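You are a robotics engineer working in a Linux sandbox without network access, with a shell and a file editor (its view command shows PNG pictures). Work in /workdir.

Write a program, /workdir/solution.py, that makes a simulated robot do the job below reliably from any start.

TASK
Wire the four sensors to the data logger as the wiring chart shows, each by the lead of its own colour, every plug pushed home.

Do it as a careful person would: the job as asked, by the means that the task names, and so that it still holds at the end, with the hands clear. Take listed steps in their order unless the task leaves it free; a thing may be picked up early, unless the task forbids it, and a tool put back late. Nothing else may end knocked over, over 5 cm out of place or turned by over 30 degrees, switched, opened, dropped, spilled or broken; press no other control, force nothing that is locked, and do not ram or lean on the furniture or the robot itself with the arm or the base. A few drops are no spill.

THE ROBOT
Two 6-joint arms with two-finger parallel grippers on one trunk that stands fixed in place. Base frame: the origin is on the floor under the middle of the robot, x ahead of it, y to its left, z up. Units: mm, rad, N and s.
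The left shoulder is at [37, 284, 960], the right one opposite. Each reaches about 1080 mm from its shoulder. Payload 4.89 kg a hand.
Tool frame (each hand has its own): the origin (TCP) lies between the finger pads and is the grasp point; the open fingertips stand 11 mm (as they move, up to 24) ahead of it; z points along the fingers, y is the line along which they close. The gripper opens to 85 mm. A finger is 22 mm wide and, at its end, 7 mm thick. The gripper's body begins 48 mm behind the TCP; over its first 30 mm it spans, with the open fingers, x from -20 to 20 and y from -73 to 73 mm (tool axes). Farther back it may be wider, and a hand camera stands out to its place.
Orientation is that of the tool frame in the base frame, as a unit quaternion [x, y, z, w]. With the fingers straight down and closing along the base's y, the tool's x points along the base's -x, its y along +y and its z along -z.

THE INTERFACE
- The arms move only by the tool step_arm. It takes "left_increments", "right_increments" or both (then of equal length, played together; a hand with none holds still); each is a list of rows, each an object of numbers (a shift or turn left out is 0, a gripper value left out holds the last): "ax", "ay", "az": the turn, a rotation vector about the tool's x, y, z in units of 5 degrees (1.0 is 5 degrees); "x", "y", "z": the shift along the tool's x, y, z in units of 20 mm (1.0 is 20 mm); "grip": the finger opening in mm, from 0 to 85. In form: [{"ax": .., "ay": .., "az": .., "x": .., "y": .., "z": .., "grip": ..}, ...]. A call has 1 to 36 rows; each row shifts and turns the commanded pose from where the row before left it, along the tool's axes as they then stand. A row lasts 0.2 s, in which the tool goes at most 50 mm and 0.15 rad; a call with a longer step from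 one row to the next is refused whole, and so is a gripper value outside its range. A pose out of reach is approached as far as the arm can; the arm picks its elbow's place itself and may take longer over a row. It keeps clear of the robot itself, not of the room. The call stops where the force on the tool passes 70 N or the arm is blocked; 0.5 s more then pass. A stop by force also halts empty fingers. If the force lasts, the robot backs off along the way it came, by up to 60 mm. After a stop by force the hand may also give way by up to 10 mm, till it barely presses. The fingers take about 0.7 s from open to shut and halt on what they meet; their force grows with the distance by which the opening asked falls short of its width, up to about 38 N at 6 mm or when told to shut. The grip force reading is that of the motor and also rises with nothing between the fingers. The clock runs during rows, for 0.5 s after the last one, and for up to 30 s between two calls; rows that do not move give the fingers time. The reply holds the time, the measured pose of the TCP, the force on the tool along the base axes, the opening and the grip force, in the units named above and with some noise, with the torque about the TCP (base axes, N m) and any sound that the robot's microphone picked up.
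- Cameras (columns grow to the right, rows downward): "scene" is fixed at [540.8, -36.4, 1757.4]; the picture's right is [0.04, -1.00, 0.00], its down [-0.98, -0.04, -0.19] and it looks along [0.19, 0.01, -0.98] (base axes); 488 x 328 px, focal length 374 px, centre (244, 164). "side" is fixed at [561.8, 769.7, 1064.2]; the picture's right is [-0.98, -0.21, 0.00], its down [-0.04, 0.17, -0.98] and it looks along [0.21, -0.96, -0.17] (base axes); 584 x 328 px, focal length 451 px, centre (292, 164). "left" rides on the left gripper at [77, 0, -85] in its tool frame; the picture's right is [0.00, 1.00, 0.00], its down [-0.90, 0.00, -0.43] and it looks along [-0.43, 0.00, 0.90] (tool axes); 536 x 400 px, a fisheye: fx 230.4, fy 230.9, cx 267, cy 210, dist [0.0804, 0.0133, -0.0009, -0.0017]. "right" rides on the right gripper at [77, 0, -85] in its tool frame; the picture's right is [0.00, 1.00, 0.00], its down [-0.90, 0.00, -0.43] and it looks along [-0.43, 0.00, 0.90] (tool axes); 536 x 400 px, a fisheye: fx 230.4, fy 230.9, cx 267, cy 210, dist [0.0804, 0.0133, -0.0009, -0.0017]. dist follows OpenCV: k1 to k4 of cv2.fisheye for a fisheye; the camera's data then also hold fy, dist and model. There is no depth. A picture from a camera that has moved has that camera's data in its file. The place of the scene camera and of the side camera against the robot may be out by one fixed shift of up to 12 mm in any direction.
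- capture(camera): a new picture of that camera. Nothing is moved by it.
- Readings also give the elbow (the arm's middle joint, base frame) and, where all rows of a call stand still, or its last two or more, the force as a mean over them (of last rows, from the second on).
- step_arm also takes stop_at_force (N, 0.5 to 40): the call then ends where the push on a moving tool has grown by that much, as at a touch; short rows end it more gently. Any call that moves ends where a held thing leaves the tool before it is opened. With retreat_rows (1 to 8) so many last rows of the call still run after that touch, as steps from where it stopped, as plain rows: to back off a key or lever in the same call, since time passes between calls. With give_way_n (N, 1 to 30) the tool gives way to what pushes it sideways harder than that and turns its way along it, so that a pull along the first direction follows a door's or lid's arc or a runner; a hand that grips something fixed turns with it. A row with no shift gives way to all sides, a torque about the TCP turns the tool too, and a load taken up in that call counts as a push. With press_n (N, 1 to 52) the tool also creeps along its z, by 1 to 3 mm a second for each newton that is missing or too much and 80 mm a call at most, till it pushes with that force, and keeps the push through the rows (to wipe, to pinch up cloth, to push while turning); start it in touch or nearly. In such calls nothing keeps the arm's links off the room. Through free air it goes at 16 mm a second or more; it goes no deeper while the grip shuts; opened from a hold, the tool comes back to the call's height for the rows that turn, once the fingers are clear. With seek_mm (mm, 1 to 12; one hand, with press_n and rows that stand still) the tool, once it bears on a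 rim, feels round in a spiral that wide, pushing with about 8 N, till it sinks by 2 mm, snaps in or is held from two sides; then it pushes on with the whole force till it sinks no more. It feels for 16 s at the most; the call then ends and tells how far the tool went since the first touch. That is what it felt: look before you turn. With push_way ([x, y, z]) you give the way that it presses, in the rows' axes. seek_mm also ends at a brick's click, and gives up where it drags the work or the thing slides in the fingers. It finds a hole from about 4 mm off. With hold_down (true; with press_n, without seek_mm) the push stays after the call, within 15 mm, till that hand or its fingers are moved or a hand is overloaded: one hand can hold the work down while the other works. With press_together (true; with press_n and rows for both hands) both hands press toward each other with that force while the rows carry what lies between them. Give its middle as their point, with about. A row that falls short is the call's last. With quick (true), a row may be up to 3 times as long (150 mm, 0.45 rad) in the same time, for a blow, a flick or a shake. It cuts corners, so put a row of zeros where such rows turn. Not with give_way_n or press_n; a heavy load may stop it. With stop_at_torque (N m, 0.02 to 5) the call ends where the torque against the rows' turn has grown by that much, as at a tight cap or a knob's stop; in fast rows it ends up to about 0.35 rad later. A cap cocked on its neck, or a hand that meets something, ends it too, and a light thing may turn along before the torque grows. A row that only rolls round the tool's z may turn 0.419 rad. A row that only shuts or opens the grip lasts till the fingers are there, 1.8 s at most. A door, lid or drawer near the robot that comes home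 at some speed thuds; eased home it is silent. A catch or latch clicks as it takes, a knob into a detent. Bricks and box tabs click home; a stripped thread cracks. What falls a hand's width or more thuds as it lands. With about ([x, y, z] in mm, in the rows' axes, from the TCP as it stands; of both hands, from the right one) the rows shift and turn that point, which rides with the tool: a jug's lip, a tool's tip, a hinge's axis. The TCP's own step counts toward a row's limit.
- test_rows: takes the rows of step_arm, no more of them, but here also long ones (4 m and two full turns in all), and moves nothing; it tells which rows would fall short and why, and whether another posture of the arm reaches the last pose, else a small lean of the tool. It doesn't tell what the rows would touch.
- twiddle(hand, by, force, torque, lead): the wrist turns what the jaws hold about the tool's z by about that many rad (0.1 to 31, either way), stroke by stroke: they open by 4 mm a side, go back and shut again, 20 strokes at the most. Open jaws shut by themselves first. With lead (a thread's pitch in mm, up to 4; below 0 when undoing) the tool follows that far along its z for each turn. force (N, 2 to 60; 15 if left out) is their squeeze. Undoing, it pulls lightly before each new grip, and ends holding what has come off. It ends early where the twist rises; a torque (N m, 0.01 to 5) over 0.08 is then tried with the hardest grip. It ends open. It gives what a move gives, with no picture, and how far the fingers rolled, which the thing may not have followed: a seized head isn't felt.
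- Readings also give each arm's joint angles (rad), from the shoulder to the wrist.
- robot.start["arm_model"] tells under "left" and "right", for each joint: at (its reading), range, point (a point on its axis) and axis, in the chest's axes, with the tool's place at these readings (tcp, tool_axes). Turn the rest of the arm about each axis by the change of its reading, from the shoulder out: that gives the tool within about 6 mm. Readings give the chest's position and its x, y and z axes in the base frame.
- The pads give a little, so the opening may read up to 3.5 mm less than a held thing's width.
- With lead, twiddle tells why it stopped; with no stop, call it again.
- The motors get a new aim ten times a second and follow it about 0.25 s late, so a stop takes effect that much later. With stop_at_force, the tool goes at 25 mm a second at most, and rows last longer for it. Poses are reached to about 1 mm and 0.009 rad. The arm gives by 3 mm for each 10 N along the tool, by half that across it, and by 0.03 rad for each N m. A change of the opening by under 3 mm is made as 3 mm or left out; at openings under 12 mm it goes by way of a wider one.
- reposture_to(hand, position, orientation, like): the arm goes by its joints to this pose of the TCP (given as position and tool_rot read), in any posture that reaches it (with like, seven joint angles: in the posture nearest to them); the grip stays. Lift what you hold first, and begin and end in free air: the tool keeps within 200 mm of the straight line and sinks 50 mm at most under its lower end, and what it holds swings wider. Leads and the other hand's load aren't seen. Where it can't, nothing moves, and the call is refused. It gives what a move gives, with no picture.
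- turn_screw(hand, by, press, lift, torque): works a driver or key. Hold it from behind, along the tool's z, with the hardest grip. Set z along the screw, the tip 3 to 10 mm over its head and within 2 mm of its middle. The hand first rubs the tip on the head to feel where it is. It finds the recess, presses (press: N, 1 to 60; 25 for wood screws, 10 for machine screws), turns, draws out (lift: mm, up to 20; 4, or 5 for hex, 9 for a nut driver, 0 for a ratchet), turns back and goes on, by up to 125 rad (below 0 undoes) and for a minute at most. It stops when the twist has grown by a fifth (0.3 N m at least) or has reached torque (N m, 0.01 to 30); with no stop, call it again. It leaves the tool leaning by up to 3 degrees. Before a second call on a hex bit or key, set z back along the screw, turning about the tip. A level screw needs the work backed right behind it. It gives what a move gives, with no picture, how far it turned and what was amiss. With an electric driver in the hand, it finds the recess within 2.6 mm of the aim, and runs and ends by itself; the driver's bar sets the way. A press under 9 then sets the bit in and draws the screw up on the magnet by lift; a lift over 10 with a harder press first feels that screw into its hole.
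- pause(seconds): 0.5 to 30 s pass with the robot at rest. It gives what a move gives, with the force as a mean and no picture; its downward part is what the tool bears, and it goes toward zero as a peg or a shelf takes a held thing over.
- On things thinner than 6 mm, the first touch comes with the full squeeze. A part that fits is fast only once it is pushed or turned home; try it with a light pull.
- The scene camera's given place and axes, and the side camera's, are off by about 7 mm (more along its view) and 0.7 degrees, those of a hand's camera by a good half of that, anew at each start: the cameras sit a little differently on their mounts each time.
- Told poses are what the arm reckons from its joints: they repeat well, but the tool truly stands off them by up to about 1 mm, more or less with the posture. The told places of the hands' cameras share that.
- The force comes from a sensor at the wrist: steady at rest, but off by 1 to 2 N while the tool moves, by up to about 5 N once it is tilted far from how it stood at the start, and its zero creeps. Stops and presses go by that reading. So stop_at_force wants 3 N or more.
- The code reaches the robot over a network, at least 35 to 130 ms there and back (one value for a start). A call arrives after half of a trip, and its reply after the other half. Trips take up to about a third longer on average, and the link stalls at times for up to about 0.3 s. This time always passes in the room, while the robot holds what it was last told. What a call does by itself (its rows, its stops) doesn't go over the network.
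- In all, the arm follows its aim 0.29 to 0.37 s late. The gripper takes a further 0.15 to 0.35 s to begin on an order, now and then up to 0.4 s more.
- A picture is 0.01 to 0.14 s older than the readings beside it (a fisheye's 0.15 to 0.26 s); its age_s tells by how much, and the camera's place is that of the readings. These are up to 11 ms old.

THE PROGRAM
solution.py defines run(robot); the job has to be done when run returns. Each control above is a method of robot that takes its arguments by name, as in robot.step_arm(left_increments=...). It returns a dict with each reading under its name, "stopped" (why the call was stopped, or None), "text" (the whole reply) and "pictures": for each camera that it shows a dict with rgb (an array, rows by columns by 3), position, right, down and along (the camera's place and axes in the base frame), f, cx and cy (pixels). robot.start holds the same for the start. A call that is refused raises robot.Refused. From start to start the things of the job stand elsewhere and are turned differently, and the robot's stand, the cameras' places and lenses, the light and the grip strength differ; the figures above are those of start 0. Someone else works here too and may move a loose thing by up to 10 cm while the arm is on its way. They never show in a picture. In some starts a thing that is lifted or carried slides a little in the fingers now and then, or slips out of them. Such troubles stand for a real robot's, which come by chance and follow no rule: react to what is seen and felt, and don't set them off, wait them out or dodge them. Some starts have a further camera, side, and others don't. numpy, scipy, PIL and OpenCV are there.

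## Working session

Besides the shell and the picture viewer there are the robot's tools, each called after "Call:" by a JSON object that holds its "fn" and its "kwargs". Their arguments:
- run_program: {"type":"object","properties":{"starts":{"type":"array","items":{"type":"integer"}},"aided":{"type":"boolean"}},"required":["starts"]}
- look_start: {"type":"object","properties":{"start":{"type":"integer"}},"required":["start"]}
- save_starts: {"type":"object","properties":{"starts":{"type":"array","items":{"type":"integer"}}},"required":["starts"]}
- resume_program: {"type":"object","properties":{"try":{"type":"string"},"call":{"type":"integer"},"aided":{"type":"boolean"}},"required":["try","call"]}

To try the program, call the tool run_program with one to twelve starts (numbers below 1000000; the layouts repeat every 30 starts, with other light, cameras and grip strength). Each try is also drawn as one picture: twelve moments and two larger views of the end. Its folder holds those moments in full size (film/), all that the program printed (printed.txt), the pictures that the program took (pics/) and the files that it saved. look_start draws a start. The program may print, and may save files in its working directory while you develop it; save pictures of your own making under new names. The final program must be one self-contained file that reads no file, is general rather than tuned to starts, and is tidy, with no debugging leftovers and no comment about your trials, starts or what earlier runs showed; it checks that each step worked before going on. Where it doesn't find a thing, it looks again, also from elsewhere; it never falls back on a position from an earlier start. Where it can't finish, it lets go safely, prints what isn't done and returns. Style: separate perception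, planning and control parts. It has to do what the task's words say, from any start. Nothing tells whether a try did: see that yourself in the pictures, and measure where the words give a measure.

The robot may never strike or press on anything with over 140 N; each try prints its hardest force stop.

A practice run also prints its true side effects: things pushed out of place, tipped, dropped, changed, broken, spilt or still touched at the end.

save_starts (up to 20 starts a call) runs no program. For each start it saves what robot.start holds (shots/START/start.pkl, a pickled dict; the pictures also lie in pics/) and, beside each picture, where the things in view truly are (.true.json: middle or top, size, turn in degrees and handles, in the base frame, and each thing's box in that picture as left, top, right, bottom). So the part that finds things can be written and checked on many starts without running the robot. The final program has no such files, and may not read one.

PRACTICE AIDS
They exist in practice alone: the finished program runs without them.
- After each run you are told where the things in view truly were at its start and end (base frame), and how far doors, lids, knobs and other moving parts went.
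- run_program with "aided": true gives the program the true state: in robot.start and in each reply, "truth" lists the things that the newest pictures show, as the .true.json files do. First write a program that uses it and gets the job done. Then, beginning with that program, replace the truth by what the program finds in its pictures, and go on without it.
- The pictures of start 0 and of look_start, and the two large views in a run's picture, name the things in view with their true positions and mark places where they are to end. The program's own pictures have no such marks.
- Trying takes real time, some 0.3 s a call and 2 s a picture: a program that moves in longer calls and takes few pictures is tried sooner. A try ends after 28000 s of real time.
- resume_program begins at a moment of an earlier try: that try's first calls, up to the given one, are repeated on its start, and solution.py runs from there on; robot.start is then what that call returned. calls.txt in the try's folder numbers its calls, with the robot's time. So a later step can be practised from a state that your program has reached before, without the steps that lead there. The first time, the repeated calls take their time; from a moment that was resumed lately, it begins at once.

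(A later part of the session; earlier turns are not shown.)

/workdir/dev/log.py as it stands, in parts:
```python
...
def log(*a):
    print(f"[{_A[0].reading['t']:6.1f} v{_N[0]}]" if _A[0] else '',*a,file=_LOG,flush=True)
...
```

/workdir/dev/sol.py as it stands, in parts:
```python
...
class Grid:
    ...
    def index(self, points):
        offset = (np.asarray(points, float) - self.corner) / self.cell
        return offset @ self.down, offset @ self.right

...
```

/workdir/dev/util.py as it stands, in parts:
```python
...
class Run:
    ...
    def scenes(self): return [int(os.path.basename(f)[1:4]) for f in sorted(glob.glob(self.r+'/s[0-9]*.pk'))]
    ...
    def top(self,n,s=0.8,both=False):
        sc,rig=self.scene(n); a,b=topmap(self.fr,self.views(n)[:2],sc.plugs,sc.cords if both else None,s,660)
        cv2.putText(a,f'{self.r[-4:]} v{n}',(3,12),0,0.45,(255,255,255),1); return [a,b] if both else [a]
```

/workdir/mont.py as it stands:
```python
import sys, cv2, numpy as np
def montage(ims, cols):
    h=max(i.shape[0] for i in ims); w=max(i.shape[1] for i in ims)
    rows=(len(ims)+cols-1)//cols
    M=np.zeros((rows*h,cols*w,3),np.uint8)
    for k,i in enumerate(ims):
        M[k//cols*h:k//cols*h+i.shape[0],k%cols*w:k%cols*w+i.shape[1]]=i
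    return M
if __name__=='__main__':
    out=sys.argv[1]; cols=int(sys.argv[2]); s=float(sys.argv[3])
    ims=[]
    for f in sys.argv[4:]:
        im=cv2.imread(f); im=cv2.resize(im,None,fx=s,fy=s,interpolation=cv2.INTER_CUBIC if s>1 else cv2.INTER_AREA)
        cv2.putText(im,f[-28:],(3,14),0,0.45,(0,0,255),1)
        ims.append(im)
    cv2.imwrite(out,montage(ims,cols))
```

View /workdir/runs/009_start121/film.png

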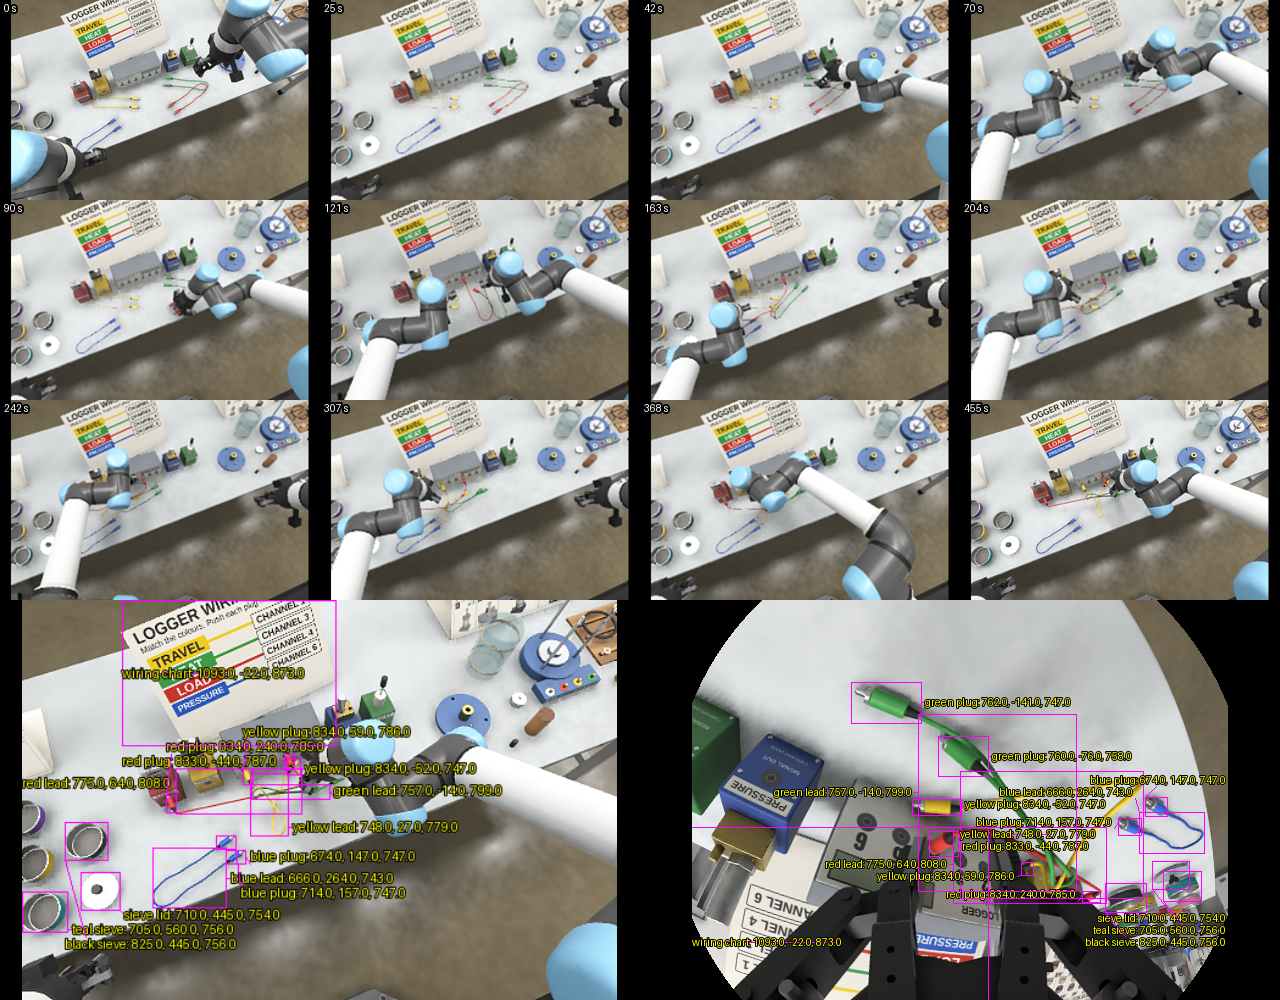

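```bash
cd /workdir; cat > dev/tops.py <<'E'
import sys; sys.path.insert(0,'/workdir/dev')
from util import *
R=Run(sys.argv[1]); sc=R.scenes(); a=int(sys.argv[2]) if len(sys.argv)>2 else 0; b=int(sys.argv[3]) if len(sys.argv)>3 else 12
ims=[R.top(n,0.8)[0] for n in sc[a:b]]
while len(ims)%3: ims.append(ims[0]*0)
cv2.imwrite('/workdir/v/a.png',np.vstack([np.hstack(ims[i:i+3]) for i in range(0,len(ims),3)]))
E
python3 dev/tops.py 009_start121 0 9
```

```text
(no output)
```

View /workdir/v/a.png

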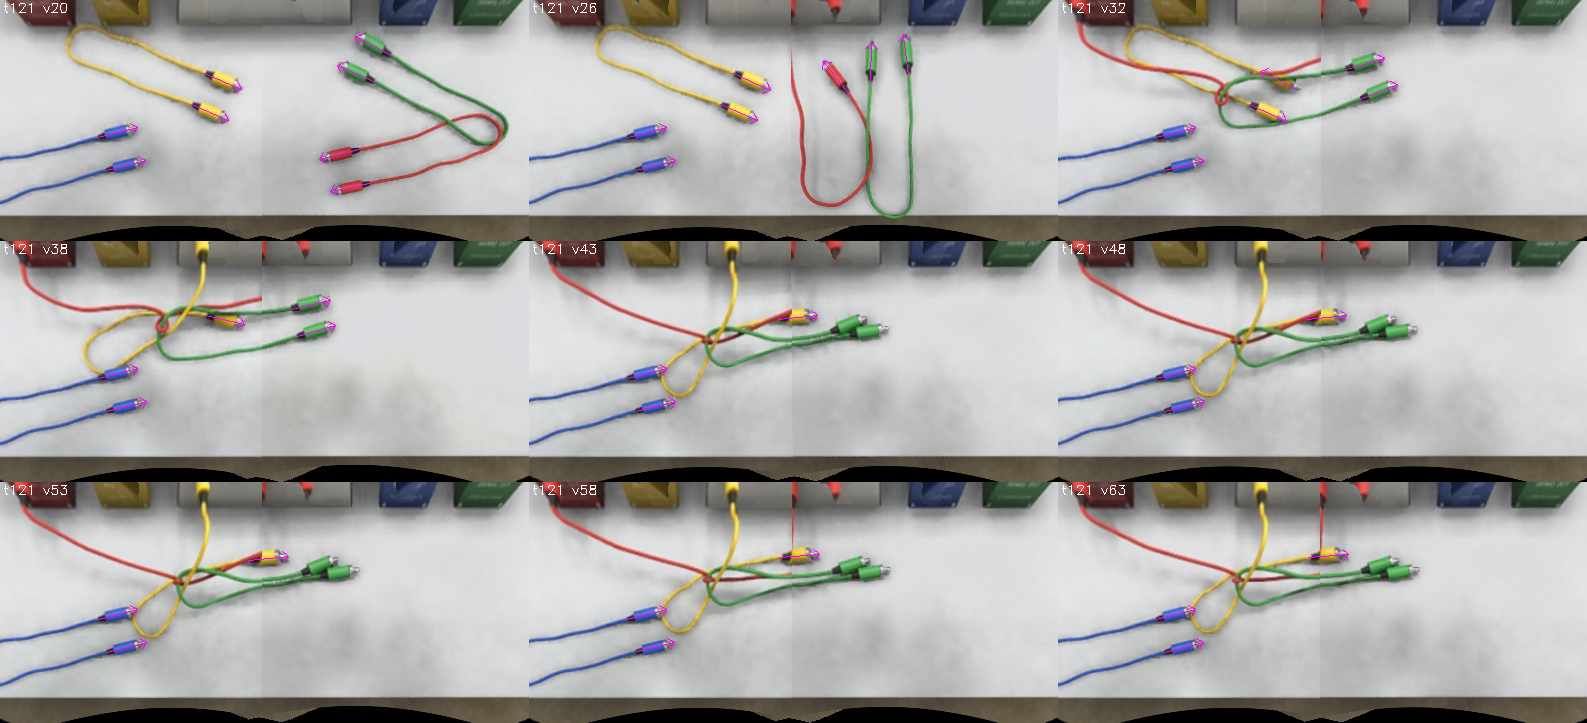

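```bash
cd /workdir; cat > dev/brief.py <<'E'
import sys,re,glob
for name in sys.argv[1:]:
    r=sorted(glob.glob(f'/workdir/runs/*{name}'))[-1]; print('==',r[14:]); out=[]
    for l in open(r+'/log.txt'):
        l=re.sub(r' +',' ',l.rstrip()); m=re.match(r'\[ ?([\d.]+) (v\d+)\] (.*)',l)
        if not m: continue
        t,v,s=m.groups()
        if s.startswith('ACTION'):
            s=re.sub(r'\.0\b','',s[7:]).replace("'",'').replace(', ',',').replace('left','L').replace('right','R').replace('[ ','[').replace(' ]',']'); out.append(f'{v} '+re.sub(r'(\d)\.\d?',r'\1',s))
        elif s.startswith('TROUBLE'): out[-1]+=' !! '+s[8:50]
        elif s.startswith('step') and 'stopped' in s and 'push_home' not in s and out: out[-1]+=' {stop %s%s}'%(re.search(r"\['(\w+)', '(\w+)'",s).group(2),' HARD' if 'passed its' in s else '')
        elif s.startswith('gap') and out and (s.endswith('None') or abs(float(s.split()[-1]))>2.5): out[-1]+=' <'+s+'>'
        elif s.startswith('hover mis') and float(s.split()[-1])>0.35: out[-1]+=' '+s
        elif s.startswith('close_in') and float(s.split()[-1])>2: out[-1]+=' raised '+s.split()[-1]
        if 'heard' in s and 'heard: snap /' not in s and out: out[-1]+=' HEARD '+s[s.index('heard')+6:][:25]
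    print('\n'.join(out))
E
python3 dev/brief.py 009_start120 009_start122 009_start123 009_start124 009_start125
```

```text
== 009_start120
v22 wire y[-40 33 7] h-73 (L,35,0,12,25,0) yellow !! the plug has slid in the fingers
v28 wire y[-81 41 7] h-10 (L,20,0,0,27,0) 1 !! the plug did not click home
v34 move y[-125 89 7] h8 (L,20,0,0,27,0) y[-125 150 7] h-0
v39 wire y[-127 150 7] h29 (L,20,0,0,27,0) 1 HEARD  snap
v45 wire y[-134 -28 7] h-73 (L,20,0,0,27,0) yellow
v51 wire g[-95 -129 7] h94 (R,20,0,0,27,0) green HEARD  snap
v57 wire g[-72 -185 7] h71 (R,20,0,0,27,0) 3
v63 wire r[-133 -183 7] h83 (R,20,0,0,27,0) 4 !! the plug did not click home
v69 wire r[-102 3 7] h1 (R,20,0,0,27,0) 4 !! the plug did not click home <gap green 17.0 3.0>
v75 move r[-81 -8 17] h-3 t16 (L,20,0,0,27,-37) r[-100 30 7] h-0 <gap green 17.0 3.0>
v80 wire r[-101 27 7] h-3 (L,20,0,0,27,0) 4 !! the plug did not click home <gap green 17.0 3.5>
v86 wire r[-134 -30 7] h-2 (R,20,0,0,27,0) 4 !! the plug did not click home <gap green 17.0 3.0>
v92 move r[-101 30 7] h17 (L,20,0,0,27,0) r[-125 -30 7] h-0 <gap green 17.0 3.5>
v97 wire r[-127 -30 7] h-4 (L,20,0,0,27,0) 4 !! the plug did not click home <gap green 17.0 3.5>
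v103 wire r[-109 26 7] h17 (R,20,0,0,27,0) 4 HEARD  snap
v109 wire b[-180 37 7] h-54 (L,20,0,0,27,0) 6 !! the socket can't be reached with this hold <gap green 17.0 3.0>
v115 wire b[-128 -81 7] h-10 (R,20,0,0,27,0) blue HEARD  snap <gap green 17.0 3.0>
v121 wire b[-255 -55 7] h-70 (L,20,0,0,27,0) 6 hover mis 1.00 !! the plug is not where it was <gap green 17.0 3.5>
v126 wire b[-256 -55 7] h-72 (L,20,0,0,27,0) 6 hover mis 1.00 !! the plug is not where it was <gap green 17.0 3.5>
v131 move b[-256 -55 7] h-72 (R,20,0,0,27,0) b[-125 30 7] h90 hover mis 1.00 !! the plug is not where it was
== 009_start122
v20 wire r[-175 -160 7] h105 (R,20,0,0,27,0) 4 HEARD  snap
v26 wire r[-102 -107 7] h-30 (L,20,0,0,27,0) red !! the plug did not click home
v32 wire r[-103 -70 7] h-78 (L,20,0,0,27,0) red HEARD  snap
v38 wire y[-62 147 7] h-79 (L,20,0,0,27,0) 1
v44 move y[-9 142 7] h-41 (L,20,0,0,27,-37) y[-125 -30 7] h-60
v49 wire y[-138 -24 7] h-96 (L,20,0,0,27,0) yellow HEARD  snap
v55 wire g[-75 -134 7] h100 (R,20,0,0,27,0) 3 HEARD  snap
v61 wire g[-30 -109 7] h-17 (R,20,0,0,27,0) green
v67 wire b[-100 24 7] h-69 (R,20,0,0,20,0) 6 HEARD  snap
v73 move b[-48 37 7] h20 (R,30,0,0,27,-37) b[-125 60 7] h90 hover mis 0.42 !! the plug is not where it was
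v78 move b[-48 37 7] h20 (R,30,0,0,27,-37) b[-125 60 7] h90 hover mis 0.43 !! the plug is not where it was
v83 move b[-48 37 7] h20 (L,30,0,0,27,-37) b[-75 -120 7] h-0 hover mis 0.41 !! the plug is not where it was
v88 move b[-48 37 7] h21 (R,30,0,0,20,-37) b[-125 60 7] h90 hover mis 0.37 !! the plug is not where it was <gap red -17.0 3.0>
v93 move b[-48 37 7] h20 (L,20,0,0,27,-37) b[-150 60 7] h90 hover mis 0.39 !! the plug is not where it was
v98 move b[-48 37 7] h20 (L,30,0,0,20,-37) b[-150 60 7] h60 hover mis 0.43 !! the plug is not where it was
v103 move b[-48 37 7] h20 (L,20,0,0,27,-37) b[-75 -120 7] h-0 hover mis 0.39 !! the plug is not where it was
v108 move b[-48 37 7] h21 (R,20,0,0,20,-37) b[-150 60 7] h90 !! the plug is not where it was <gap red -17.0 3.0>
v113 move b[-48 37 7] h21 (R,20,0,0,20,-37) b[-150 60 7] h90 !! the plug is not where it was
v118 move b[-48 37 7] h21 (R,20,0,0,20,-37) b[-125 60 7] h60 hover mis 0.37 !! the plug is not where it was <gap red -17.0 3.0>
v123 move b[-48 37 7] h20 (L,20,0,0,27,-37) b[-150 90 7] h60 hover mis 0.40 !! the plug is not where it was
== 009_start123
v20 wire g[-83 -43 7] h125 (R,20,0,-12,25,0) 3
v26 wire g[-41 -18 7] h50 (R,20,0,0,27,0) green !! the socket can't be reached with this hold
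v32 wire r[-151 -40 7] h80 (L,20,0,0,27,0) 4 !! the plug did not click home
v38 wire g[-123 -171 7] h-47 (R,35,0,0,27,0) green hover mis 0.36 !! the plug is not where it was
v43 move g[-123 -171 7] h-47 (L,20,0,0,27,0) g[-125 -120 7] h-60
v48 wire g[-123 -122 7] h-60 (R,20,0,0,27,0) green HEARD  snap
v54 wire r[-232 70 7] h90 (R,20,0,0,27,0) 4
v60 wire r[-38 -56 7] h2 (L,25,0,0,27,0) red
v66 wire b[-182 177 7] h-100 (L,20,0,0,27,0) 6
v72 wire b[-96 130 7] h57 (R,20,0,0,20,0) blue <gap red -17.0 3.0>
v78 slide y[-27 110 7] h-106 (L,24,np.float64(-14),168,25,0) y[-75 110 7] h-106 {stop perform}
v83 move y[-100 125 7] h-119 (L,20,-9,180,20,0) y[-125 90 7] h-90
v88 wire y[-55 100 7] h-81 (L,20,0,0,20,0) yellow HEARD  snap
v94 wire y[-131 103 7] h-110 (L,20,0,0,27,0) 1
== 009_start124
v20 wire g[-120 -43 7] h60 (R,20,0,0,27,0) 3
v26 wire g[-160 18 7] h32 (R,35,0,0,27,0) green !! the plug has slid in the fingers
v32 wire g[-95 -184 7] h-11 (R,20,6,0,27,0) green !! the plug did not click home
v38 move g[-73 -205 7] h-13 (R,20,0,-12,25,0) g[-100 -150 7] h-90
v43 wire g[-103 -143 11] h-47 t8 (R,20,0,0,27,0) green !! the socket can't be reached with this hold
v48 wire g[-104 -86 9] h-53 t11 (R,25,-6,0,27,0) green !! the socket can't be reached with this hold
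v53 move g[-122 -13 7] h-101 (R,20,0,180,27,0) g[-100 -180 7] h-60
v58 wire g[-99 -169 7] h-45 (R,20,-6,0,27,0) green
v64 wire r[-195 -119 7] h100 (R,20,0,0,27,0) 4
v70 wire r[-87 -115 7] h-34 (L,20,0,0,27,0) red HEARD  snap
v76 wire b[-195 58 7] h-99 (R,20,0,0,27,0) 6 {stop carry} !! a move was stopped (stopped in row 2 (righ
v82 move b[-78 7 7] h-39 (L,20,0,0,20,-37) b[-125 0 7] h-30 raised 7.2 !! the fingers came down on something
v87 move b[-78 8 7] h-39 (L,10,0,0,20,-37) b[-125 0 7] h-30 raised 8.5 !! the fingers came down on something
v92 move b[-77 8 7] h-39 (L,10,0,0,20,-37) b[-125 0 7] h-30 raised 7.5 !! the fingers came down on something
v97 move b[-77 7 7] h-39 (R,10,0,0,20,-37) b[-125 0 7] h-30
v102 wire b[-114 4 7] h-32 (R,20,0,0,27,0) blue HEARD  snap
v108 wire b[-24 -72 9] h45 t-3 (R,20,0,-12,25,0) 6 HEARD  snap
v114 wire y[-84 117 7] h60 (L,20,0,-12,25,0) 1
v120 move y[-59 -162 9] h-31 t-5 (L,30,0,-24,31,-37) y[-100 -210 7] h-60 hover mis 0.48 !! the plug is not where it was
v125 move y[-60 -162 9] h-30 t-8 (R,20,0,-24,31,-37) y[-100 -180 7] h-30 {stop carry} {stop carry} !! a move was stopped (stopped in row 2 (righ
== 009_start125
v20 wire r[-177 -177 7] h117 (R,20,0,0,27,0) 4 !! the plug did not click home
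v26 wire r[-99 -32 7] h1 (R,25,0,0,27,0) 4
v32 wire r[-78 -107 7] h-26 (L,20,0,0,27,0) red
v38 wire g[-88 -156 7] h100 (R,20,0,0,27,0) 3
v44 wire g[-35 -115 7] h-21 (R,20,0,0,27,0) green
v50 wire b[-178 148 7] h-83 (R,20,0,0,27,0) 6 !! the plug did not click home
v56 wire b[-74 -95 7] h-6 (R,20,0,0,27,0) 6 HEARD  snap
v62 slide y[-42 139 7] h-106 (L,16,np.float64(-14),180,27,0) y[-75 139 7] h-106 {stop perform}
v67 wire y[-65 143 7] h-115 (L,15,6,0,27,0) 1 HEARD  snap
v73 wire y[-156 53 7] h-96 (L,25,0,0,20,0) yellow
```

```bash
cd /workdir; python3 dev/tops.py 009_start120 0 15
```

```text
(no output)
```

View /workdir/v/a.png

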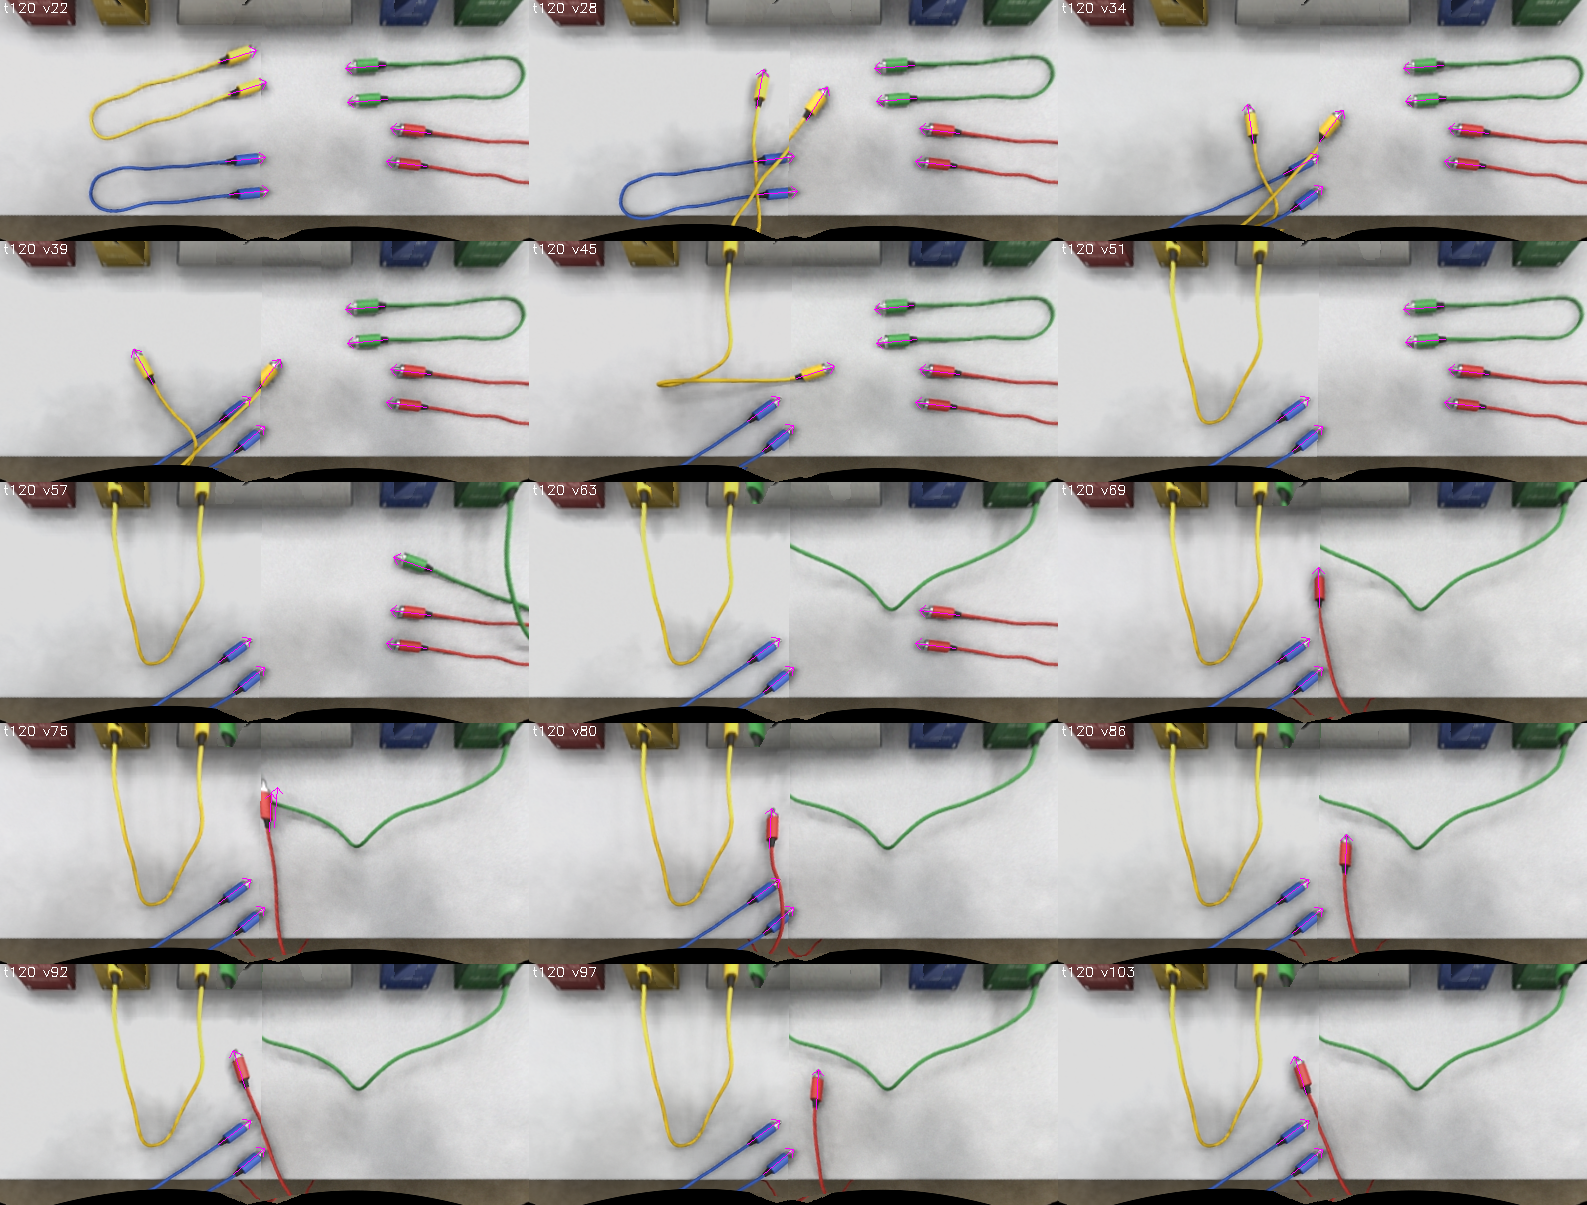

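```bash
cd /workdir; cat > dev/pushes.py <<'E'
import sys,re,glob,numpy as np
np.set_printoptions(precision=1,suppress=True)
def arr(s): return np.array([float(x) for x in s.replace(',',' ').split()])
for name in sys.argv[2:]:
    r=sorted(glob.glob(f'/workdir/runs/*{name}'))[-1]; print('==',r[14:]); cur=None
    for l in open(r+'/log.txt'):
        l=re.sub(r' +',' ',l.rstrip()); m=re.match(r'\[ ?([\d.]+) (v\d+)\] ?(.*)',l)
        if not m: continue
        t,v,s=m.groups(); s=s.strip(); B=re.findall(r'\[([-\d. ,]+)\]',s)
        if s.startswith('ACTION'): act=s.split()[-1]+' '+s[s.index("('")+2]
        if s.startswith('in hand') and len(B)>2: hand=f'{v} {act} est-truth {arr(B[1])-arr(B[2])} grasp-truth {arr(B[0])-arr(B[2])}'
        if s.startswith('push to'): goal=arr(B[0]); ang=arr(B[1]); cur=hand+f' p{ang[1]:.0f} r{ang[2]:.0f}'
        if s.startswith("step ['push_home'") and cur:
            cur+=f'\n     t{t} {arr(B[0])-goal} {arr(B[1])-ang} F{arr(B[2])} o'+s.split(' o ')[1][:4]+(' went '+B[3] if len(B)>3 else '')+(' SNAP' if 'snap' in s else '')+(' '+s[s.index('hand):')+7:] if 'hand):' in s and 'press' in s else '')
        if cur and (s.startswith('scene') or s.startswith('TROUBLE')):
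            if sys.argv[1]=='all' or s.startswith('TROUBLE'): print(cur)
            cur=None
E
python3 dev/pushes.py bad 009_start120 009_start122 009_start123 009_start124 009_start125
```

```text
== 009_start120
v30 1 l est-truth [ 0.5  0.2 -0.4] grasp-truth [-0.8  0.3  0. ] p20 r0
     t171.6 [-9.2  0.7  1. ] [0.  0.3 0.1] F[0.4 2.2 3.1] o12.4
     t181.7 [-3.6  0.6  4.3] [ 1.6 -6.2 -1.9] F[-2.7  0.7  0.4] o12.4 went 4.2, 0.3, 3.2 it sank and bears again, or is held from
     t183.4 [-2.8  0.3  5.1] [ 1.9 -7.8 -1.5] F[-35.2   6.    7.8] o12.4
     t185.0 [2.  0.3 3.3] [ 1.8 -8.5 -1.3] F[-45.9   7.    6.7] o12.4
v65 4 r est-truth [ 1.7  0.  -0.5] grasp-truth [ 1.5  0.2 -0.4] p20 r0
     t585.9 [-9.6  0.2  0.8] [-0.3  0.1  0.3] F[-0.8 -0.4 -0.5] o12.4
     t603.2 [-6.6 -0.8  1.9] [ 2.6 -1.4 -2. ] F[-4.6 15.3 -8.4] o12.9 went 2.1, -1.1, 1.1
     t609.4 [-4.9  4.6  2.3] [-3.5 -2.5 -6.8] F[-3.  -3.6  0. ] o12.9 went 1.5, 5.4, 0.4 it sank and bears again, or is held fro
     t611.1 [-1.1  5.   2.1] [-3.6 -4.4 -7.4] F[-42.1  -8.2   5.1] o12.9
v71 4 r est-truth [ 2.2 -0.2 -1.4] grasp-truth [ 0.8 -0.1 -1. ] p20 r0
     t670.7 [-11.8   0.4   1. ] [ 0.  -0.1  0.2] F[-1.4 -1.9  0.4] o12.4
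     t688.0 [-7.1  1.6  2. ] [-1.1 -2.2 -1.7] F[-12.3  -3.5   1.6] o12.4 went 3.2, 1.1, 1.2
     t695.6 [-5.   0.2  3.9] [ 1.5 -5.6 -1.9] F[-3.4 -2.4  1.6] o12.4 went 2.2, -1.3, 1.7 it sank and bears again, or is held fro
     t705.3 [0.5 0.6 5.2] [  1.5 -16.1  -2.3] F[-6.8 -4.   3.2] o12.4 went 5.4, 0.4, 1.4 it sank and bears again, or is held fro
v82 4 l est-truth [ 0.3 -0.4  0.3] grasp-truth [ 0.1 -0.3  0.3] p20 r0
     t813.4 [-6.8  0.1  0.9] [ 0.1 -0.2 -0.2] F[-0.6  0.4 -0.7] o13.1
     t830.7 [-1.3 -0.6  4. ] [ 2.6 -7.4 -0.1] F[-10.9   8.4  -7.5] o12.9 went 5.1, -0.8, 3.1
     t832.4 [-0.9 -1.   4.4] [ 2.9 -8.3  0.4] F[-34.9  11.7  -4.7] o12.9
     t834.1 [ 7.3 -0.9  6.1] [ 2.7 -8.3  0.4] F[-34.8  13.5  -1.7] o12.9
v88 4 r est-truth [ 0.8 -0.9  0.1] grasp-truth [ 0.  -0.7  0.4] p20 r0
     t898.1 [-9.3  0.3  1.2] [-0.3  0.1 -0.1] F[-0.9 -2.   1.3] o12.9
     t915.6 [-4.6 -0.8  3.4] [ 1.6 -4.5  0.2] F[-14.5  -6.3   0.6] o12.9 went 3.7, -1.0, 2.2
     t917.3 [-3.6 -0.5  4.1] [ 1.5 -5.6 -0.1] F[-35.9 -10.9   3.7] o12.9
     t919.0 [-0.2 -0.2  3.2] [ 1.5 -5.9 -0.1] F[-42.8 -10.2   2.3] o12.9
v99 4 l est-truth [-0.8  0.3  0.6] grasp-truth [-1.4  0.8  0.8] p21 r0
     t1027.3 [-7.7  0.3  1.4] [ 0.   0.2 -0.1] F[ 0.7 -0.6  1.6] o12.9
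     t1044.8 [-3.1 -0.2  3.4] [ 1.6 -4.2 -0.9] F[-10.   -2.7  -8. ] o12.9 went 3.2, -0.3, 2.0
     t1046.5 [-2.6 -0.5  3.9] [ 1.9 -5.3 -0.5] F[-35.5   4.4  -3.2] o12.9
     t1048.2 [ 6.1 -0.4  5.3] [ 1.9 -5.  -0.6] F[-29.1   3.2  -1.8] o12.4
== 009_start122
v28 red l est-truth [-0.3  0.6 -1.2] grasp-truth [-1.   0.3 -1. ] p20 r0
     t191.7 [-10.9   0.2   0.7] [-0.4  0.3  0.2] F[-0.3 -2.4  3.2] o12.9
     t209.1 [-4.9 -1.2  3.9] [ 1.6 -2.6 -0.2] F[ -7.9  -2.  -11.5] o12.2 went 3.8, -1.3, 3.0
     t210.8 [-1.6 -1.5  6.6] [ 1.6 -3.3 -0. ] F[-29.7   1.3  -5.5] o12.2
     t212.4 [ 4.7 -1.5  9.6] [ 1.2 -4.1 -0. ] F[-47.9   3.1   1.3] o12.2
== 009_start123
v34 4 l est-truth [ 2.1  0.6 -2. ] grasp-truth [ 1.3  0.2 -1.7] p20 r0
     t226.2 [-10.4   0.4  -0.2] [ 0.   0.1 -0.5] F[ 3.2  0.3 -0.5] o12.2
     t243.5 [-7.2 -1.2  1.6] [ 3.4 -3.  -1.7] F[ -6.1   8.4 -11.7] o12.2 went 2.7, -1.3, 1.6
     t250.3 [-6.7  3.  -1.4] [-1.3  2.2 -6.1] F[ 4.3 -0.2  1. ] o12.9 went 0.4, 4.1, -3.1 it sank and bears again, or is held from
     t267.6 [-5.1  1.8  1.9] [ 1.7 -0.7 -7.1] F[ -4.2   5.2 -13.9] o12.9 went 1.6, -1.0, 2.9
== 009_start124
v34 green r est-truth [-4.2  0.1  2.1] grasp-truth [-4.3  0.4  2. ] p21 r0
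     t220.0 [-5.6  1.2  1.2] [ 0.2  0.5 -0.3] F[1.5 0.3 2.5] o12.5
     t227.7 [1.2 0.7 3.2] [-0.1 -5.1  0.3] F[ 0.1 -0.1  2.1] o12.5 went 4.5, -0.1, 1.9 it sank and bears again, or is held fro
     t229.3 [2.1 0.8 3.4] [-0.2 -6.9  0.4] F[-35.8  -2.4   8.8] o12.5
     t231.0 [6.7 1.  3. ] [-0.2 -7.4  0.4] F[-47.3  -2.9   8.9] o12.5
v78 6 r est-truth [ 0.7  0.3 -3.2] grasp-truth [-1.   0.4 -2.6] p20 r0
     t716.2 [-9.6  0.6  1. ] [-0.1  0.4 -0.2] F[2.5 1.1 2.5] o12.8
     t733.5 [-6.1  0.7  2.7] [-0.5 -0.6  1.6] F[-6.6 -6.7  1.3] o12.5 went 2.7, 0.0, 1.6
     t750.4 [-4.7 -3.7  3.6] [ 2.7 -2.1  7.8] F[ -5.    2.  -12.9] o12.5 went 1.6, -4.3, 1.0
     t752.1 [ 3.6 -3.5  7.4] [ 2.2 -3.8  7.9] F[-42.6  -3.5  -1.8] o12.5
== 009_start125
v22 4 r est-truth [ 1.6  2.  -1.1] grasp-truth [ 2.5  1.7 -1.5] p20 r0
     t117.7 [-9.7  0.2  0.1] [ 0.1  0.1 -0. ] F[2.1 0.6 1.6] o13.6
     t135.1 [-6.1 -0.9 -0.3] [ 0.1 -0.6  3.3] F[-8.  -2.2  2.1] o12.4 went 3.2, -0.9, -0.7
     t152.1 [-5.2 -1.7 -0.5] [-0.2 -0.6  7.4] F[-11.6  -4.2   6.2] o12.4 went 0.7, -1.1, -0.3
     t169.1 [-4.2 -4.2 -0.2] [ 3.2 -1.4  8.9] F[-5.7  6.7  0.3] o12.4 went 0.9, -2.5, 0.4
v52 6 r est-truth [ 1.3  2.1 -1.2] grasp-truth [ 1.   1.9 -1.1] p20 r0
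     t505.7 [-9.8  0.2 -0.1] [ 0.1  0.  -0. ] F[ 1.6 -0.9  1. ] o13.6
     t523.1 [-6.9 -0.4  0.9] [ 1.  -0.6 -1.1] F[-5.3 12.9 -1.2] o12.8 went 2.5, -0.5, 0.5
     t530.9 [-6.3  5.5 -0.1] [-6.6  0.2 -5.6] F[-1.3 -0.7  3.1] o12.8 went 0.7, 5.9, -0.9 it sank and bears again, or is held fro
     t540.3 [1.1 5.9 2.2] [-5.4 -9.5 -8.6] F[-4.7  0.2  3.6] o12.4 went 7.4, 0.3, 2.4 it sank and bears again, or is held fro
```

```bash
cd /workdir; ls runs | head -8; for r in runs/003* runs/004* runs/005*; do echo == $r; cut -c1-170 $r/printed.txt | head -42; done
```

```text
003_start0
004_start0
005_start0
006_start120
006_start121
006_start122
006_start123
006_start124
== runs/003_start0
/workdir/runs/003_start0 True ['Refused', 'start']
t=2.0 move left [ 600.  400. 1100.] err [-0.2  0.3 -0.2] [-0.11  0.11 -0.11] F [0.3, -0.3, 0.6] open 85.1 None []
t: 2.0
left_position: [599.8, 400.3, 1099.8]
left_tool_rot: [0.001, 1.0, -0.001, -0.001]
left_ft_force: [0.3, -0.3, 0.6]
left_wrist_torque: [0.05, 0.02, -0.02]
left_opening: 85.1
left_grip_force: 0.0
left_joint angles: [-0.215, 0.079, 0.0, 1.599, 1.676, 1.569, -0.216]
left_elbow: [94.0, 419.9, 1384.1]
right_position: [501.6, -247.4, 1119.2]
right_tool_rot: [0.0, 1.0, 0.001, 0.0]
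right_ft_force: [0.1, 0.5, -0.4]
right_wrist_torque: [-0.07, 0.0, -0.01]
right_opening: 85.1
right_grip_force: 0.0
right_joint angles: [0.084, -0.087, 0.0, 1.714, 1.628, 1.569, 0.084]
right_elbow: [23.0, -416.1, 1383.1]
left joints allow a turn about the tool's z of: [2.793, -3.142]
chest position: [-0.1, 0.0, 960.1]
chest axes: [[1.0, 0.0001, 0.0], [-0.0001, 1.0, -0.0001], [0.0, 0.0001, 1.0]]
t=4.1 move right [ 700. -100. 1000.] err [-0.6  0.  -0.2] [0.   0.11 0.  ] F [0.8, 0.2, -0.9] open 85.1 None []
taken
t=5.7 move right [760. -40. 900.] err [0.  0.1 0.5] [ 0.13 -0.15 -0.09] F [0.0, -0.9, -0.8] open 85.1 None []
t=7.1 move right [790. -40. 820.] err [ 0.1 -0.5 -0.6] [0.   0.45 0.  ] F [0.8, -0.2, -1.4] open 85.1 None []
t=9.2 move right [810. -40. 800.] err [-0.1 -0.2  0.3] [-0.04 -0.65  0.11] F [0.7, -0.3, -1.6] open 14.1 None []
t=11.1 move right [ 810. -240.  800.] err [ 0.9 -0.1  0.8] [-0.09  0.23  0.21] F [1.5, 0.0, -1.9] open 14.1 None []
t=13.3 move right [ 760. -140.  900.] err [ 0.   0.1 -0.2] [-0.02  0.08 -0.26] F [1.0, -0.6, -2.4] open 85.1 None []
t=15.1 move right [ 800. -100.  950.] err [ 0.   0.6 -0.6] [ 0.   -0.02  0.  ] F [0.6, -1.6, -3.4] open 85.1 None []
t=18.1 move right [ 700. -200.  900.] err [-0.2  0.   0.2] [ 0.   -0.34  0.11] F [0.3, 0.2, -1.2] open 40.5 None []
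t=21.5 move right [ 696. -230.  790.] err [-0.3 -0.3 -0.1] [0.03 0.24 0.03] F [0.6, 0.0, -0.7] open 40.5 None []
t=25.1 move right [ 600. -350. 1050.] err [0.  0.2 0.3] [-0.11  0.   -0.11] F [0.2, -0.1, -0.4] open 85.1 None []
t=27.9 move left [780. 140. 860.] err [1.  0.3 0.9] [ 0.02 -0.02  0.36] F [0.3, 0.2, -0.5] open 85.1 None []
t=29.3 move left [810. 140. 800.] err [ 0.6 -0.3  0.9] [ 0.09 -0.18 -0.21] F [-0.1, -0.5, -0.5] open 85.1 None []
t=30.7 move left [810.  30. 800.] err [-0.3 -0.6 -0.2] [-0.32 -0.03 -0.13] F [0.2, 0.5, -1.0] open 85.1 None []
t=33.7 move left [ 600.  300. 1050.] err [-0.2 -0.5  1.1] [-0.23 -0.34 -0.11] F [0.0, -0.4, 0.1] open 85.1 None []
== runs/004_start0
t=1.8 move right [ 550. -400. 1050.] err [ 0.5 -0.2  0.1] [0.23 0.   0.  ] F [0.2, -0.2, -0.5] open 85.1 None []
t=4.9 move left [766.26   3.44 866.81] err [ 0.24  0.46 -0.21] [-0.02 -0.17  0.29] F [-0.5, 0.1, -0.4] open 29.7 None []
t=6.5 move left [766.26   3.44 796.81] err [-0.26 -0.14  0.99] [ 0.05  0.01 -0.16] F [-0.4, 0.0, 0.3] open 29.7 None []
t=7.9 move left [766.26   3.44 771.81] err [-0.26 -0.44 -0.31] [ 0.05  0.01 -0.16] F [-0.1, -0.4, -0.4] open 29.7 None []
t=10.4 move left [766.26   3.44 762.81] err [0.14 0.36 2.69] [ 0.05  0.01 -0.16] F [-0.1, 0.0, 1.2] open 29.7 stopped in row 9 (left hand): the force on the tool changed 
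    {'position': [766.4, 3.8, 765.5], 'tool_rot': [0.58, 0.796, -0.102, 0.14], 'ft_force': [-0.1, 0.0, 1.2], 'wrist_torque': [0.03, 0.02, -0.01], 'opening': 29.7, 'grip_f
    {'position': [766.4, 3.7, 765.5], 'tool_rot': [0.58, 0.796, -0.102, 0.14], 'ft_force': [-0.3, 0.4, 0.3], 'mean force': [-0.26, 0.17, 0.54], 'wrist_torque': [-0.02, -0
t=12.8 move left [766.4   3.7 767. ] err [-0.1  0.  -0.6] [-0.04 -0.01  0.26] F [0.0, -0.1, -0.4] open 29.7 None []
    {'position': [766.3, 3.7, 766.4], 'tool_rot': [0.577, 0.798, -0.102, 0.141], 'ft_force': [0.0, -0.1, -0.4], 'mean force': [-0.09, 0.03, -0.32], 'wrist_torque': [0.01,
    {'position': [766.3, 3.9, 766.3], 'tool_rot': [0.577, 0.798, -0.104, 0.142], 'ft_force': [0.0, -0.1, -0.1], 'mean force': [0.03, -0.08, -0.23], 'wrist_torque': [0.0, 
       red plug [675.0, -203.0, 747.0] -1.0 90 [740.0, 754.0]
       red plug [717.0, -208.0, 747.0] 172.0 90 [740.0, 754.0]
       yellow plug [770.0, -4.0, 747.0] 18.0 90 [740.0, 754.0]
       yellow plug [808.0, 8.0, 747.0] -170.0 90 [740.0, 754.0]
       blue plug [639.0, -6.0, 747.0] 7.0 90 [740.0, 754.0]
       blue plug [680.0, -2.0, 747.0] -176.0 90 [740.0, 754.0]
       green plug [754.0, -154.0, 747.0] 19.0 90 [740.0, 754.0]
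       green plug [796.0, -151.0, 747.0] -177.0 90 [740.0, 754.0]
t=15.8 move left [766.3   3.9 826.3] err [-0.4 -0.2  0.2] [ 0.21  0.04 -0.15] F [-0.3, 0.1, -0.8] open 13.6 None []
    {'position': [765.9, 3.7, 826.5], 'tool_rot': [0.58, 0.796, -0.101, 0.139], 'ft_force': [-0.3, 0.1, -0.8], 'wrist_torque': [-0.01, -0.04, -0.03], 'opening': 13.6, 'gr
       red plug [675.0, -203.0, 747.0] -1.0 90 [740.0, 754.0]
       red plug [717.0, -208.0, 747.0] 172.0 90 [740.0, 754.0]
       yellow plug [770.0, -4.0, 807.0] 10.0 89 [799.0, 814.0]
       yellow plug [811.0, 9.0, 746.0] 18.0 90 [737.0, 755.0]
       blue plug [639.0, -6.0, 747.0] 7.0 90 [740.0, 754.0]
       blue plug [680.0, -2.0, 747.0] -176.0 90 [740.0, 754.0]
       green plug [754.0, -154.0, 747.0] 19.0 90 [740.0, 754.0]
       green plug [796.0, -151.0, 747.0] -177.0 90 [740.0, 754.0]
t=19.0 move left [776.13  61.   821.81] err [0.27 0.4  0.39] [0.05 0.08 0.36] F [0.3, -0.3, -0.2] open 12.8 None []
    {'position': [776.4, 61.4, 822.2], 'tool_rot': [-0.003, 0.985, 0.001, 0.173], 'ft_force': [0.3, -0.3, -0.2], 'mean force': [0.3, -0.07, -0.29], 'wrist_torque': [0.05,
       red plug [675.0, -203.0, 747.0] -1.0 90 [740.0, 754.0]
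       red plug [717.0, -208.0, 747.0] 172.0 90 [740.0, 754.0]
       yellow plug [786.0, 61.0, 802.0] 89.0 89 [793.0, 811.0]
       yellow plug [809.0, 9.0, 747.0] 28.0 90 [738.0, 755.0]
       blue plug [639.0, -6.0, 747.0] 7.0 90 [740.0, 754.0]
       blue plug [680.0, -2.0, 747.0] -174.0 90 [740.0, 754.0]
       green plug [754.0, -154.0, 747.0] 19.0 90 [740.0, 754.0]
       green plug [796.0, -151.0, 747.0] -177.0 90 [740.0, 754.0]
t=20.7 move left [808.13  61.   801.81] err [-0.03 -0.7   0.29] [-0.23 -0.15 -0.04] F [0.4, 0.0, -0.3] open 12.8 None []
    {'position': [808.1, 60.3, 802.1], 'tool_rot': [0.0, 0.985, -0.002, 0.175], 'ft_force': [0.4, 0.0, -0.3], 'mean force': [0.61, -0.25, -0.28], 'wrist_torque': [-0.02, 
       red plug [675.0, -203.0, 747.0] -1.0 90 [740.0, 754.0]
       red plug [717.0, -208.0, 747.0] 172.0 90 [740.0, 754.0]
== runs/005_start0
       yellow plug [822.0, 61.0, 785.0] 89.0 89 [776.0, 794.0]
[ 0.1 -0.1  0.3] [ 0.1  0.2 -0.1] [0.31, 0.05, -0.42] [-0.05, 0.05, -0.02] 12.8 []
[ 1.7 -0.2  0.4] [ 0.1  0.2 -0.1] [0.08, 0.04, -0.1] [-0.06, 0.02, -0.03] 12.8 []
[2.8 0.  0.1] [ 0.1  0.2 -0.1] [-0.17, 0.1, 0.03] [0.0, 0.03, 0.01] 12.3 []
[ 3.5 -0.7  0.5] [ 0.1  0.2 -0.3] [-0.08, -2.13, 0.38] [-0.11, -0.02, -0.11] 12.3 []
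[ 4.  -0.6  0.6] [ 0.1  0.2 -0.3] [-1.45, -3.12, 0.52] [-0.04, 0.04, -0.09] 12.3 []
[ 4.7 -0.7  0.6] [ 0.1  0.3 -0.3] [-1.89, -3.14, 0.61] [-0.07, 0.03, -0.08] 12.3 []
[ 5.6 -0.6  0.5] [ 0.1  0.3 -0.3] [-3.15, -3.05, 1.05] [-0.03, 0.01, -0.09] 12.3 []
[ 6.1 -0.6  0.5] [ 0.1  0.4 -0.3] [-3.98, -2.95, 1.38] [-0.04, 0.07, -0.09] 12.3 []
[ 6.4 -0.7  0.6] [ 0.1  0.4 -0.3] [-4.6, -2.87, 1.69] [-0.07, 0.03, -0.09] 12.3 []
[ 6.9 -0.7  0.7] [ 0.1  0.4 -0.3] [-6.14, -2.89, 2.2] [-0.04, 0.11, -0.08] 12.3 []
[ 7.3 -0.7  0.7] [ 0.2  0.5 -0.2] [-7.23, -2.66, 2.36] [-0.03, 0.08, -0.08] 12.3 []
[ 8.1 -0.5  0.9] [ 0.   0.7 -0.2] [-9.27, -2.34, 2.48] [-0.07, 0.07, -0.07] 12.3 []
[ 8.5 -0.5  0.9] [ 0.   0.7 -0.2] [-10.54, -2.11, 2.49] [-0.04, 0.14, -0.06] 12.3 []
[ 8.9 -0.9  1. ] [ 0.   0.8 -0.2] [-12.75, -1.69, 2.41] [-0.05, 0.2, -0.04] 12.3 []
[ 9.3 -1.   1. ] [ 0.   0.8 -0.2] [-14.07, -1.46, 2.45] [-0.04, 0.24, -0.04] 12.3 []
[10.8 -0.8  0.8] [ 0.   0.8 -0.2] [-13.09, -1.47, 1.81] [-0.04, 0.21, -0.06] 12.3 []
[11.3 -0.8  0.7] [ 0.   0.8 -0.2] [-12.99, -1.61, 1.69] [-0.05, 0.23, -0.07] 12.3 []
[12.7 -0.7  0.9] [ 0.   0.8 -0.2] [-13.05, -1.47, 1.75] [-0.06, 0.17, -0.05] 12.3 ['heard: snap']
[13.2 -0.9  0.8] [ 0.   0.8 -0.2] [-13.08, -1.49, 1.84] [-0.09, 0.17, -0.06] 12.3 []
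[13.5 -0.9  0.8] [ 0.   0.9 -0.2] [-17.29, -1.07, 2.35] [-0.07, 0.16, -0.01] 12.3 []
       yellow plug [835.0, 60.0, 785.0] 87.0 89 [776.0, 795.0]
[13.4 -0.9  0.7] [ 0.1  0.7 -0.3] [-12.15, -1.63, 1.64] [-0.07, 0.15, -0.06] 12.3 []
[13.4 -0.9  0.7] [ 0.1  0.7 -0.3] [-8.99, -2.01, 1.17] [-0.1, 0.15, -0.08] 12.3 []
[13.3 -0.8  0.6] [-0.1  0.4 -0.4] [-2.32, -3.05, -1.37] [-0.12, 0.08, -0.11] 12.3 []
[13.3 -0.8  0.5] [-0.1  0.3 -0.4] [0.96, -3.52, -1.84] [-0.14, -0.02, -0.13] 12.3 []
[13.2 -0.8  0.4] [-0.1 -0.  -0.4] [6.7, -4.3, -2.83] [-0.17, -0.11, -0.15] 12.3 []
[13.1 -0.7  0.3] [-0.1 -0.1 -0.4] [10.04, -4.72, -3.24] [-0.12, -0.17, -0.14] 12.3 []
[11.5 -0.8  0.4] [-0.1 -0.3 -0.4] [12.75, -5.19, -3.27] [-0.13, -0.23, -0.15] 12.3 []
[10.2 -0.4  0.3] [-0.1 -0.3 -0.4] [12.73, -5.46, -2.73] [-0.11, -0.21, -0.15] 12.3 []
[ 6.7 -0.5  0.5] [ 0.  -0.  -0.2] [8.05, -4.7, -1.83] [0.0, 0.04, -0.12] 12.3 []
[ 3.6 -0.5  0.7] [ 0.   0.3 -0.2] [1.82, -3.64, -1.7] [0.02, 0.13, -0.07] 12.3 ['heard: pop']
[2.4 0.4 0.5] [ 0.1  0.2 -0.1] [0.65, -0.46, -0.14] [0.06, 0.11, 0.03] 12.3 []
[0.8 0.3 1.1] [ 0.1  0.2 -0.1] [0.81, -0.58, -0.24] [0.14, 0.13, 0.05] 12.3 []
[-0.2  0.6  1.1] [ 0.1  0.2 -0.1] [0.71, -0.38, -0.02] [0.06, 0.15, 0.03] 12.3 []
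[-2.2  0.5  1.1] [ 0.1  0.2 -0.1] [0.69, 0.02, 0.17] [0.03, 0.11, 0.0] 12.3 []
[-3.1  0.4  1. ] [ 0.1  0.2 -0.1] [0.55, -0.05, -0.15] [-0.01, 0.07, -0.01] 12.3 []
[-5.2  0.3  1. ] [ 0.1  0.2 -0.1] [0.61, -0.37, -0.9] [0.04, 0.06, 0.01] 12.3 []
       yellow plug [816.0, 61.0, 786.0] 89.0 90 [777.0, 795.0]
OFF (0, 1)
[-0.1 -0.5  0.9] [ 0.2 -0.3 -0.1] [0.52, -0.01, -0.44] [-0.02, 0.07, 0.01] 12.3 []
[ 5.5 -0.7  0.3] [ 0.2 -0.1 -0.2] [-2.46, -1.32, -1.25] [0.01, 0.12, -0.01] 12.3 []
```

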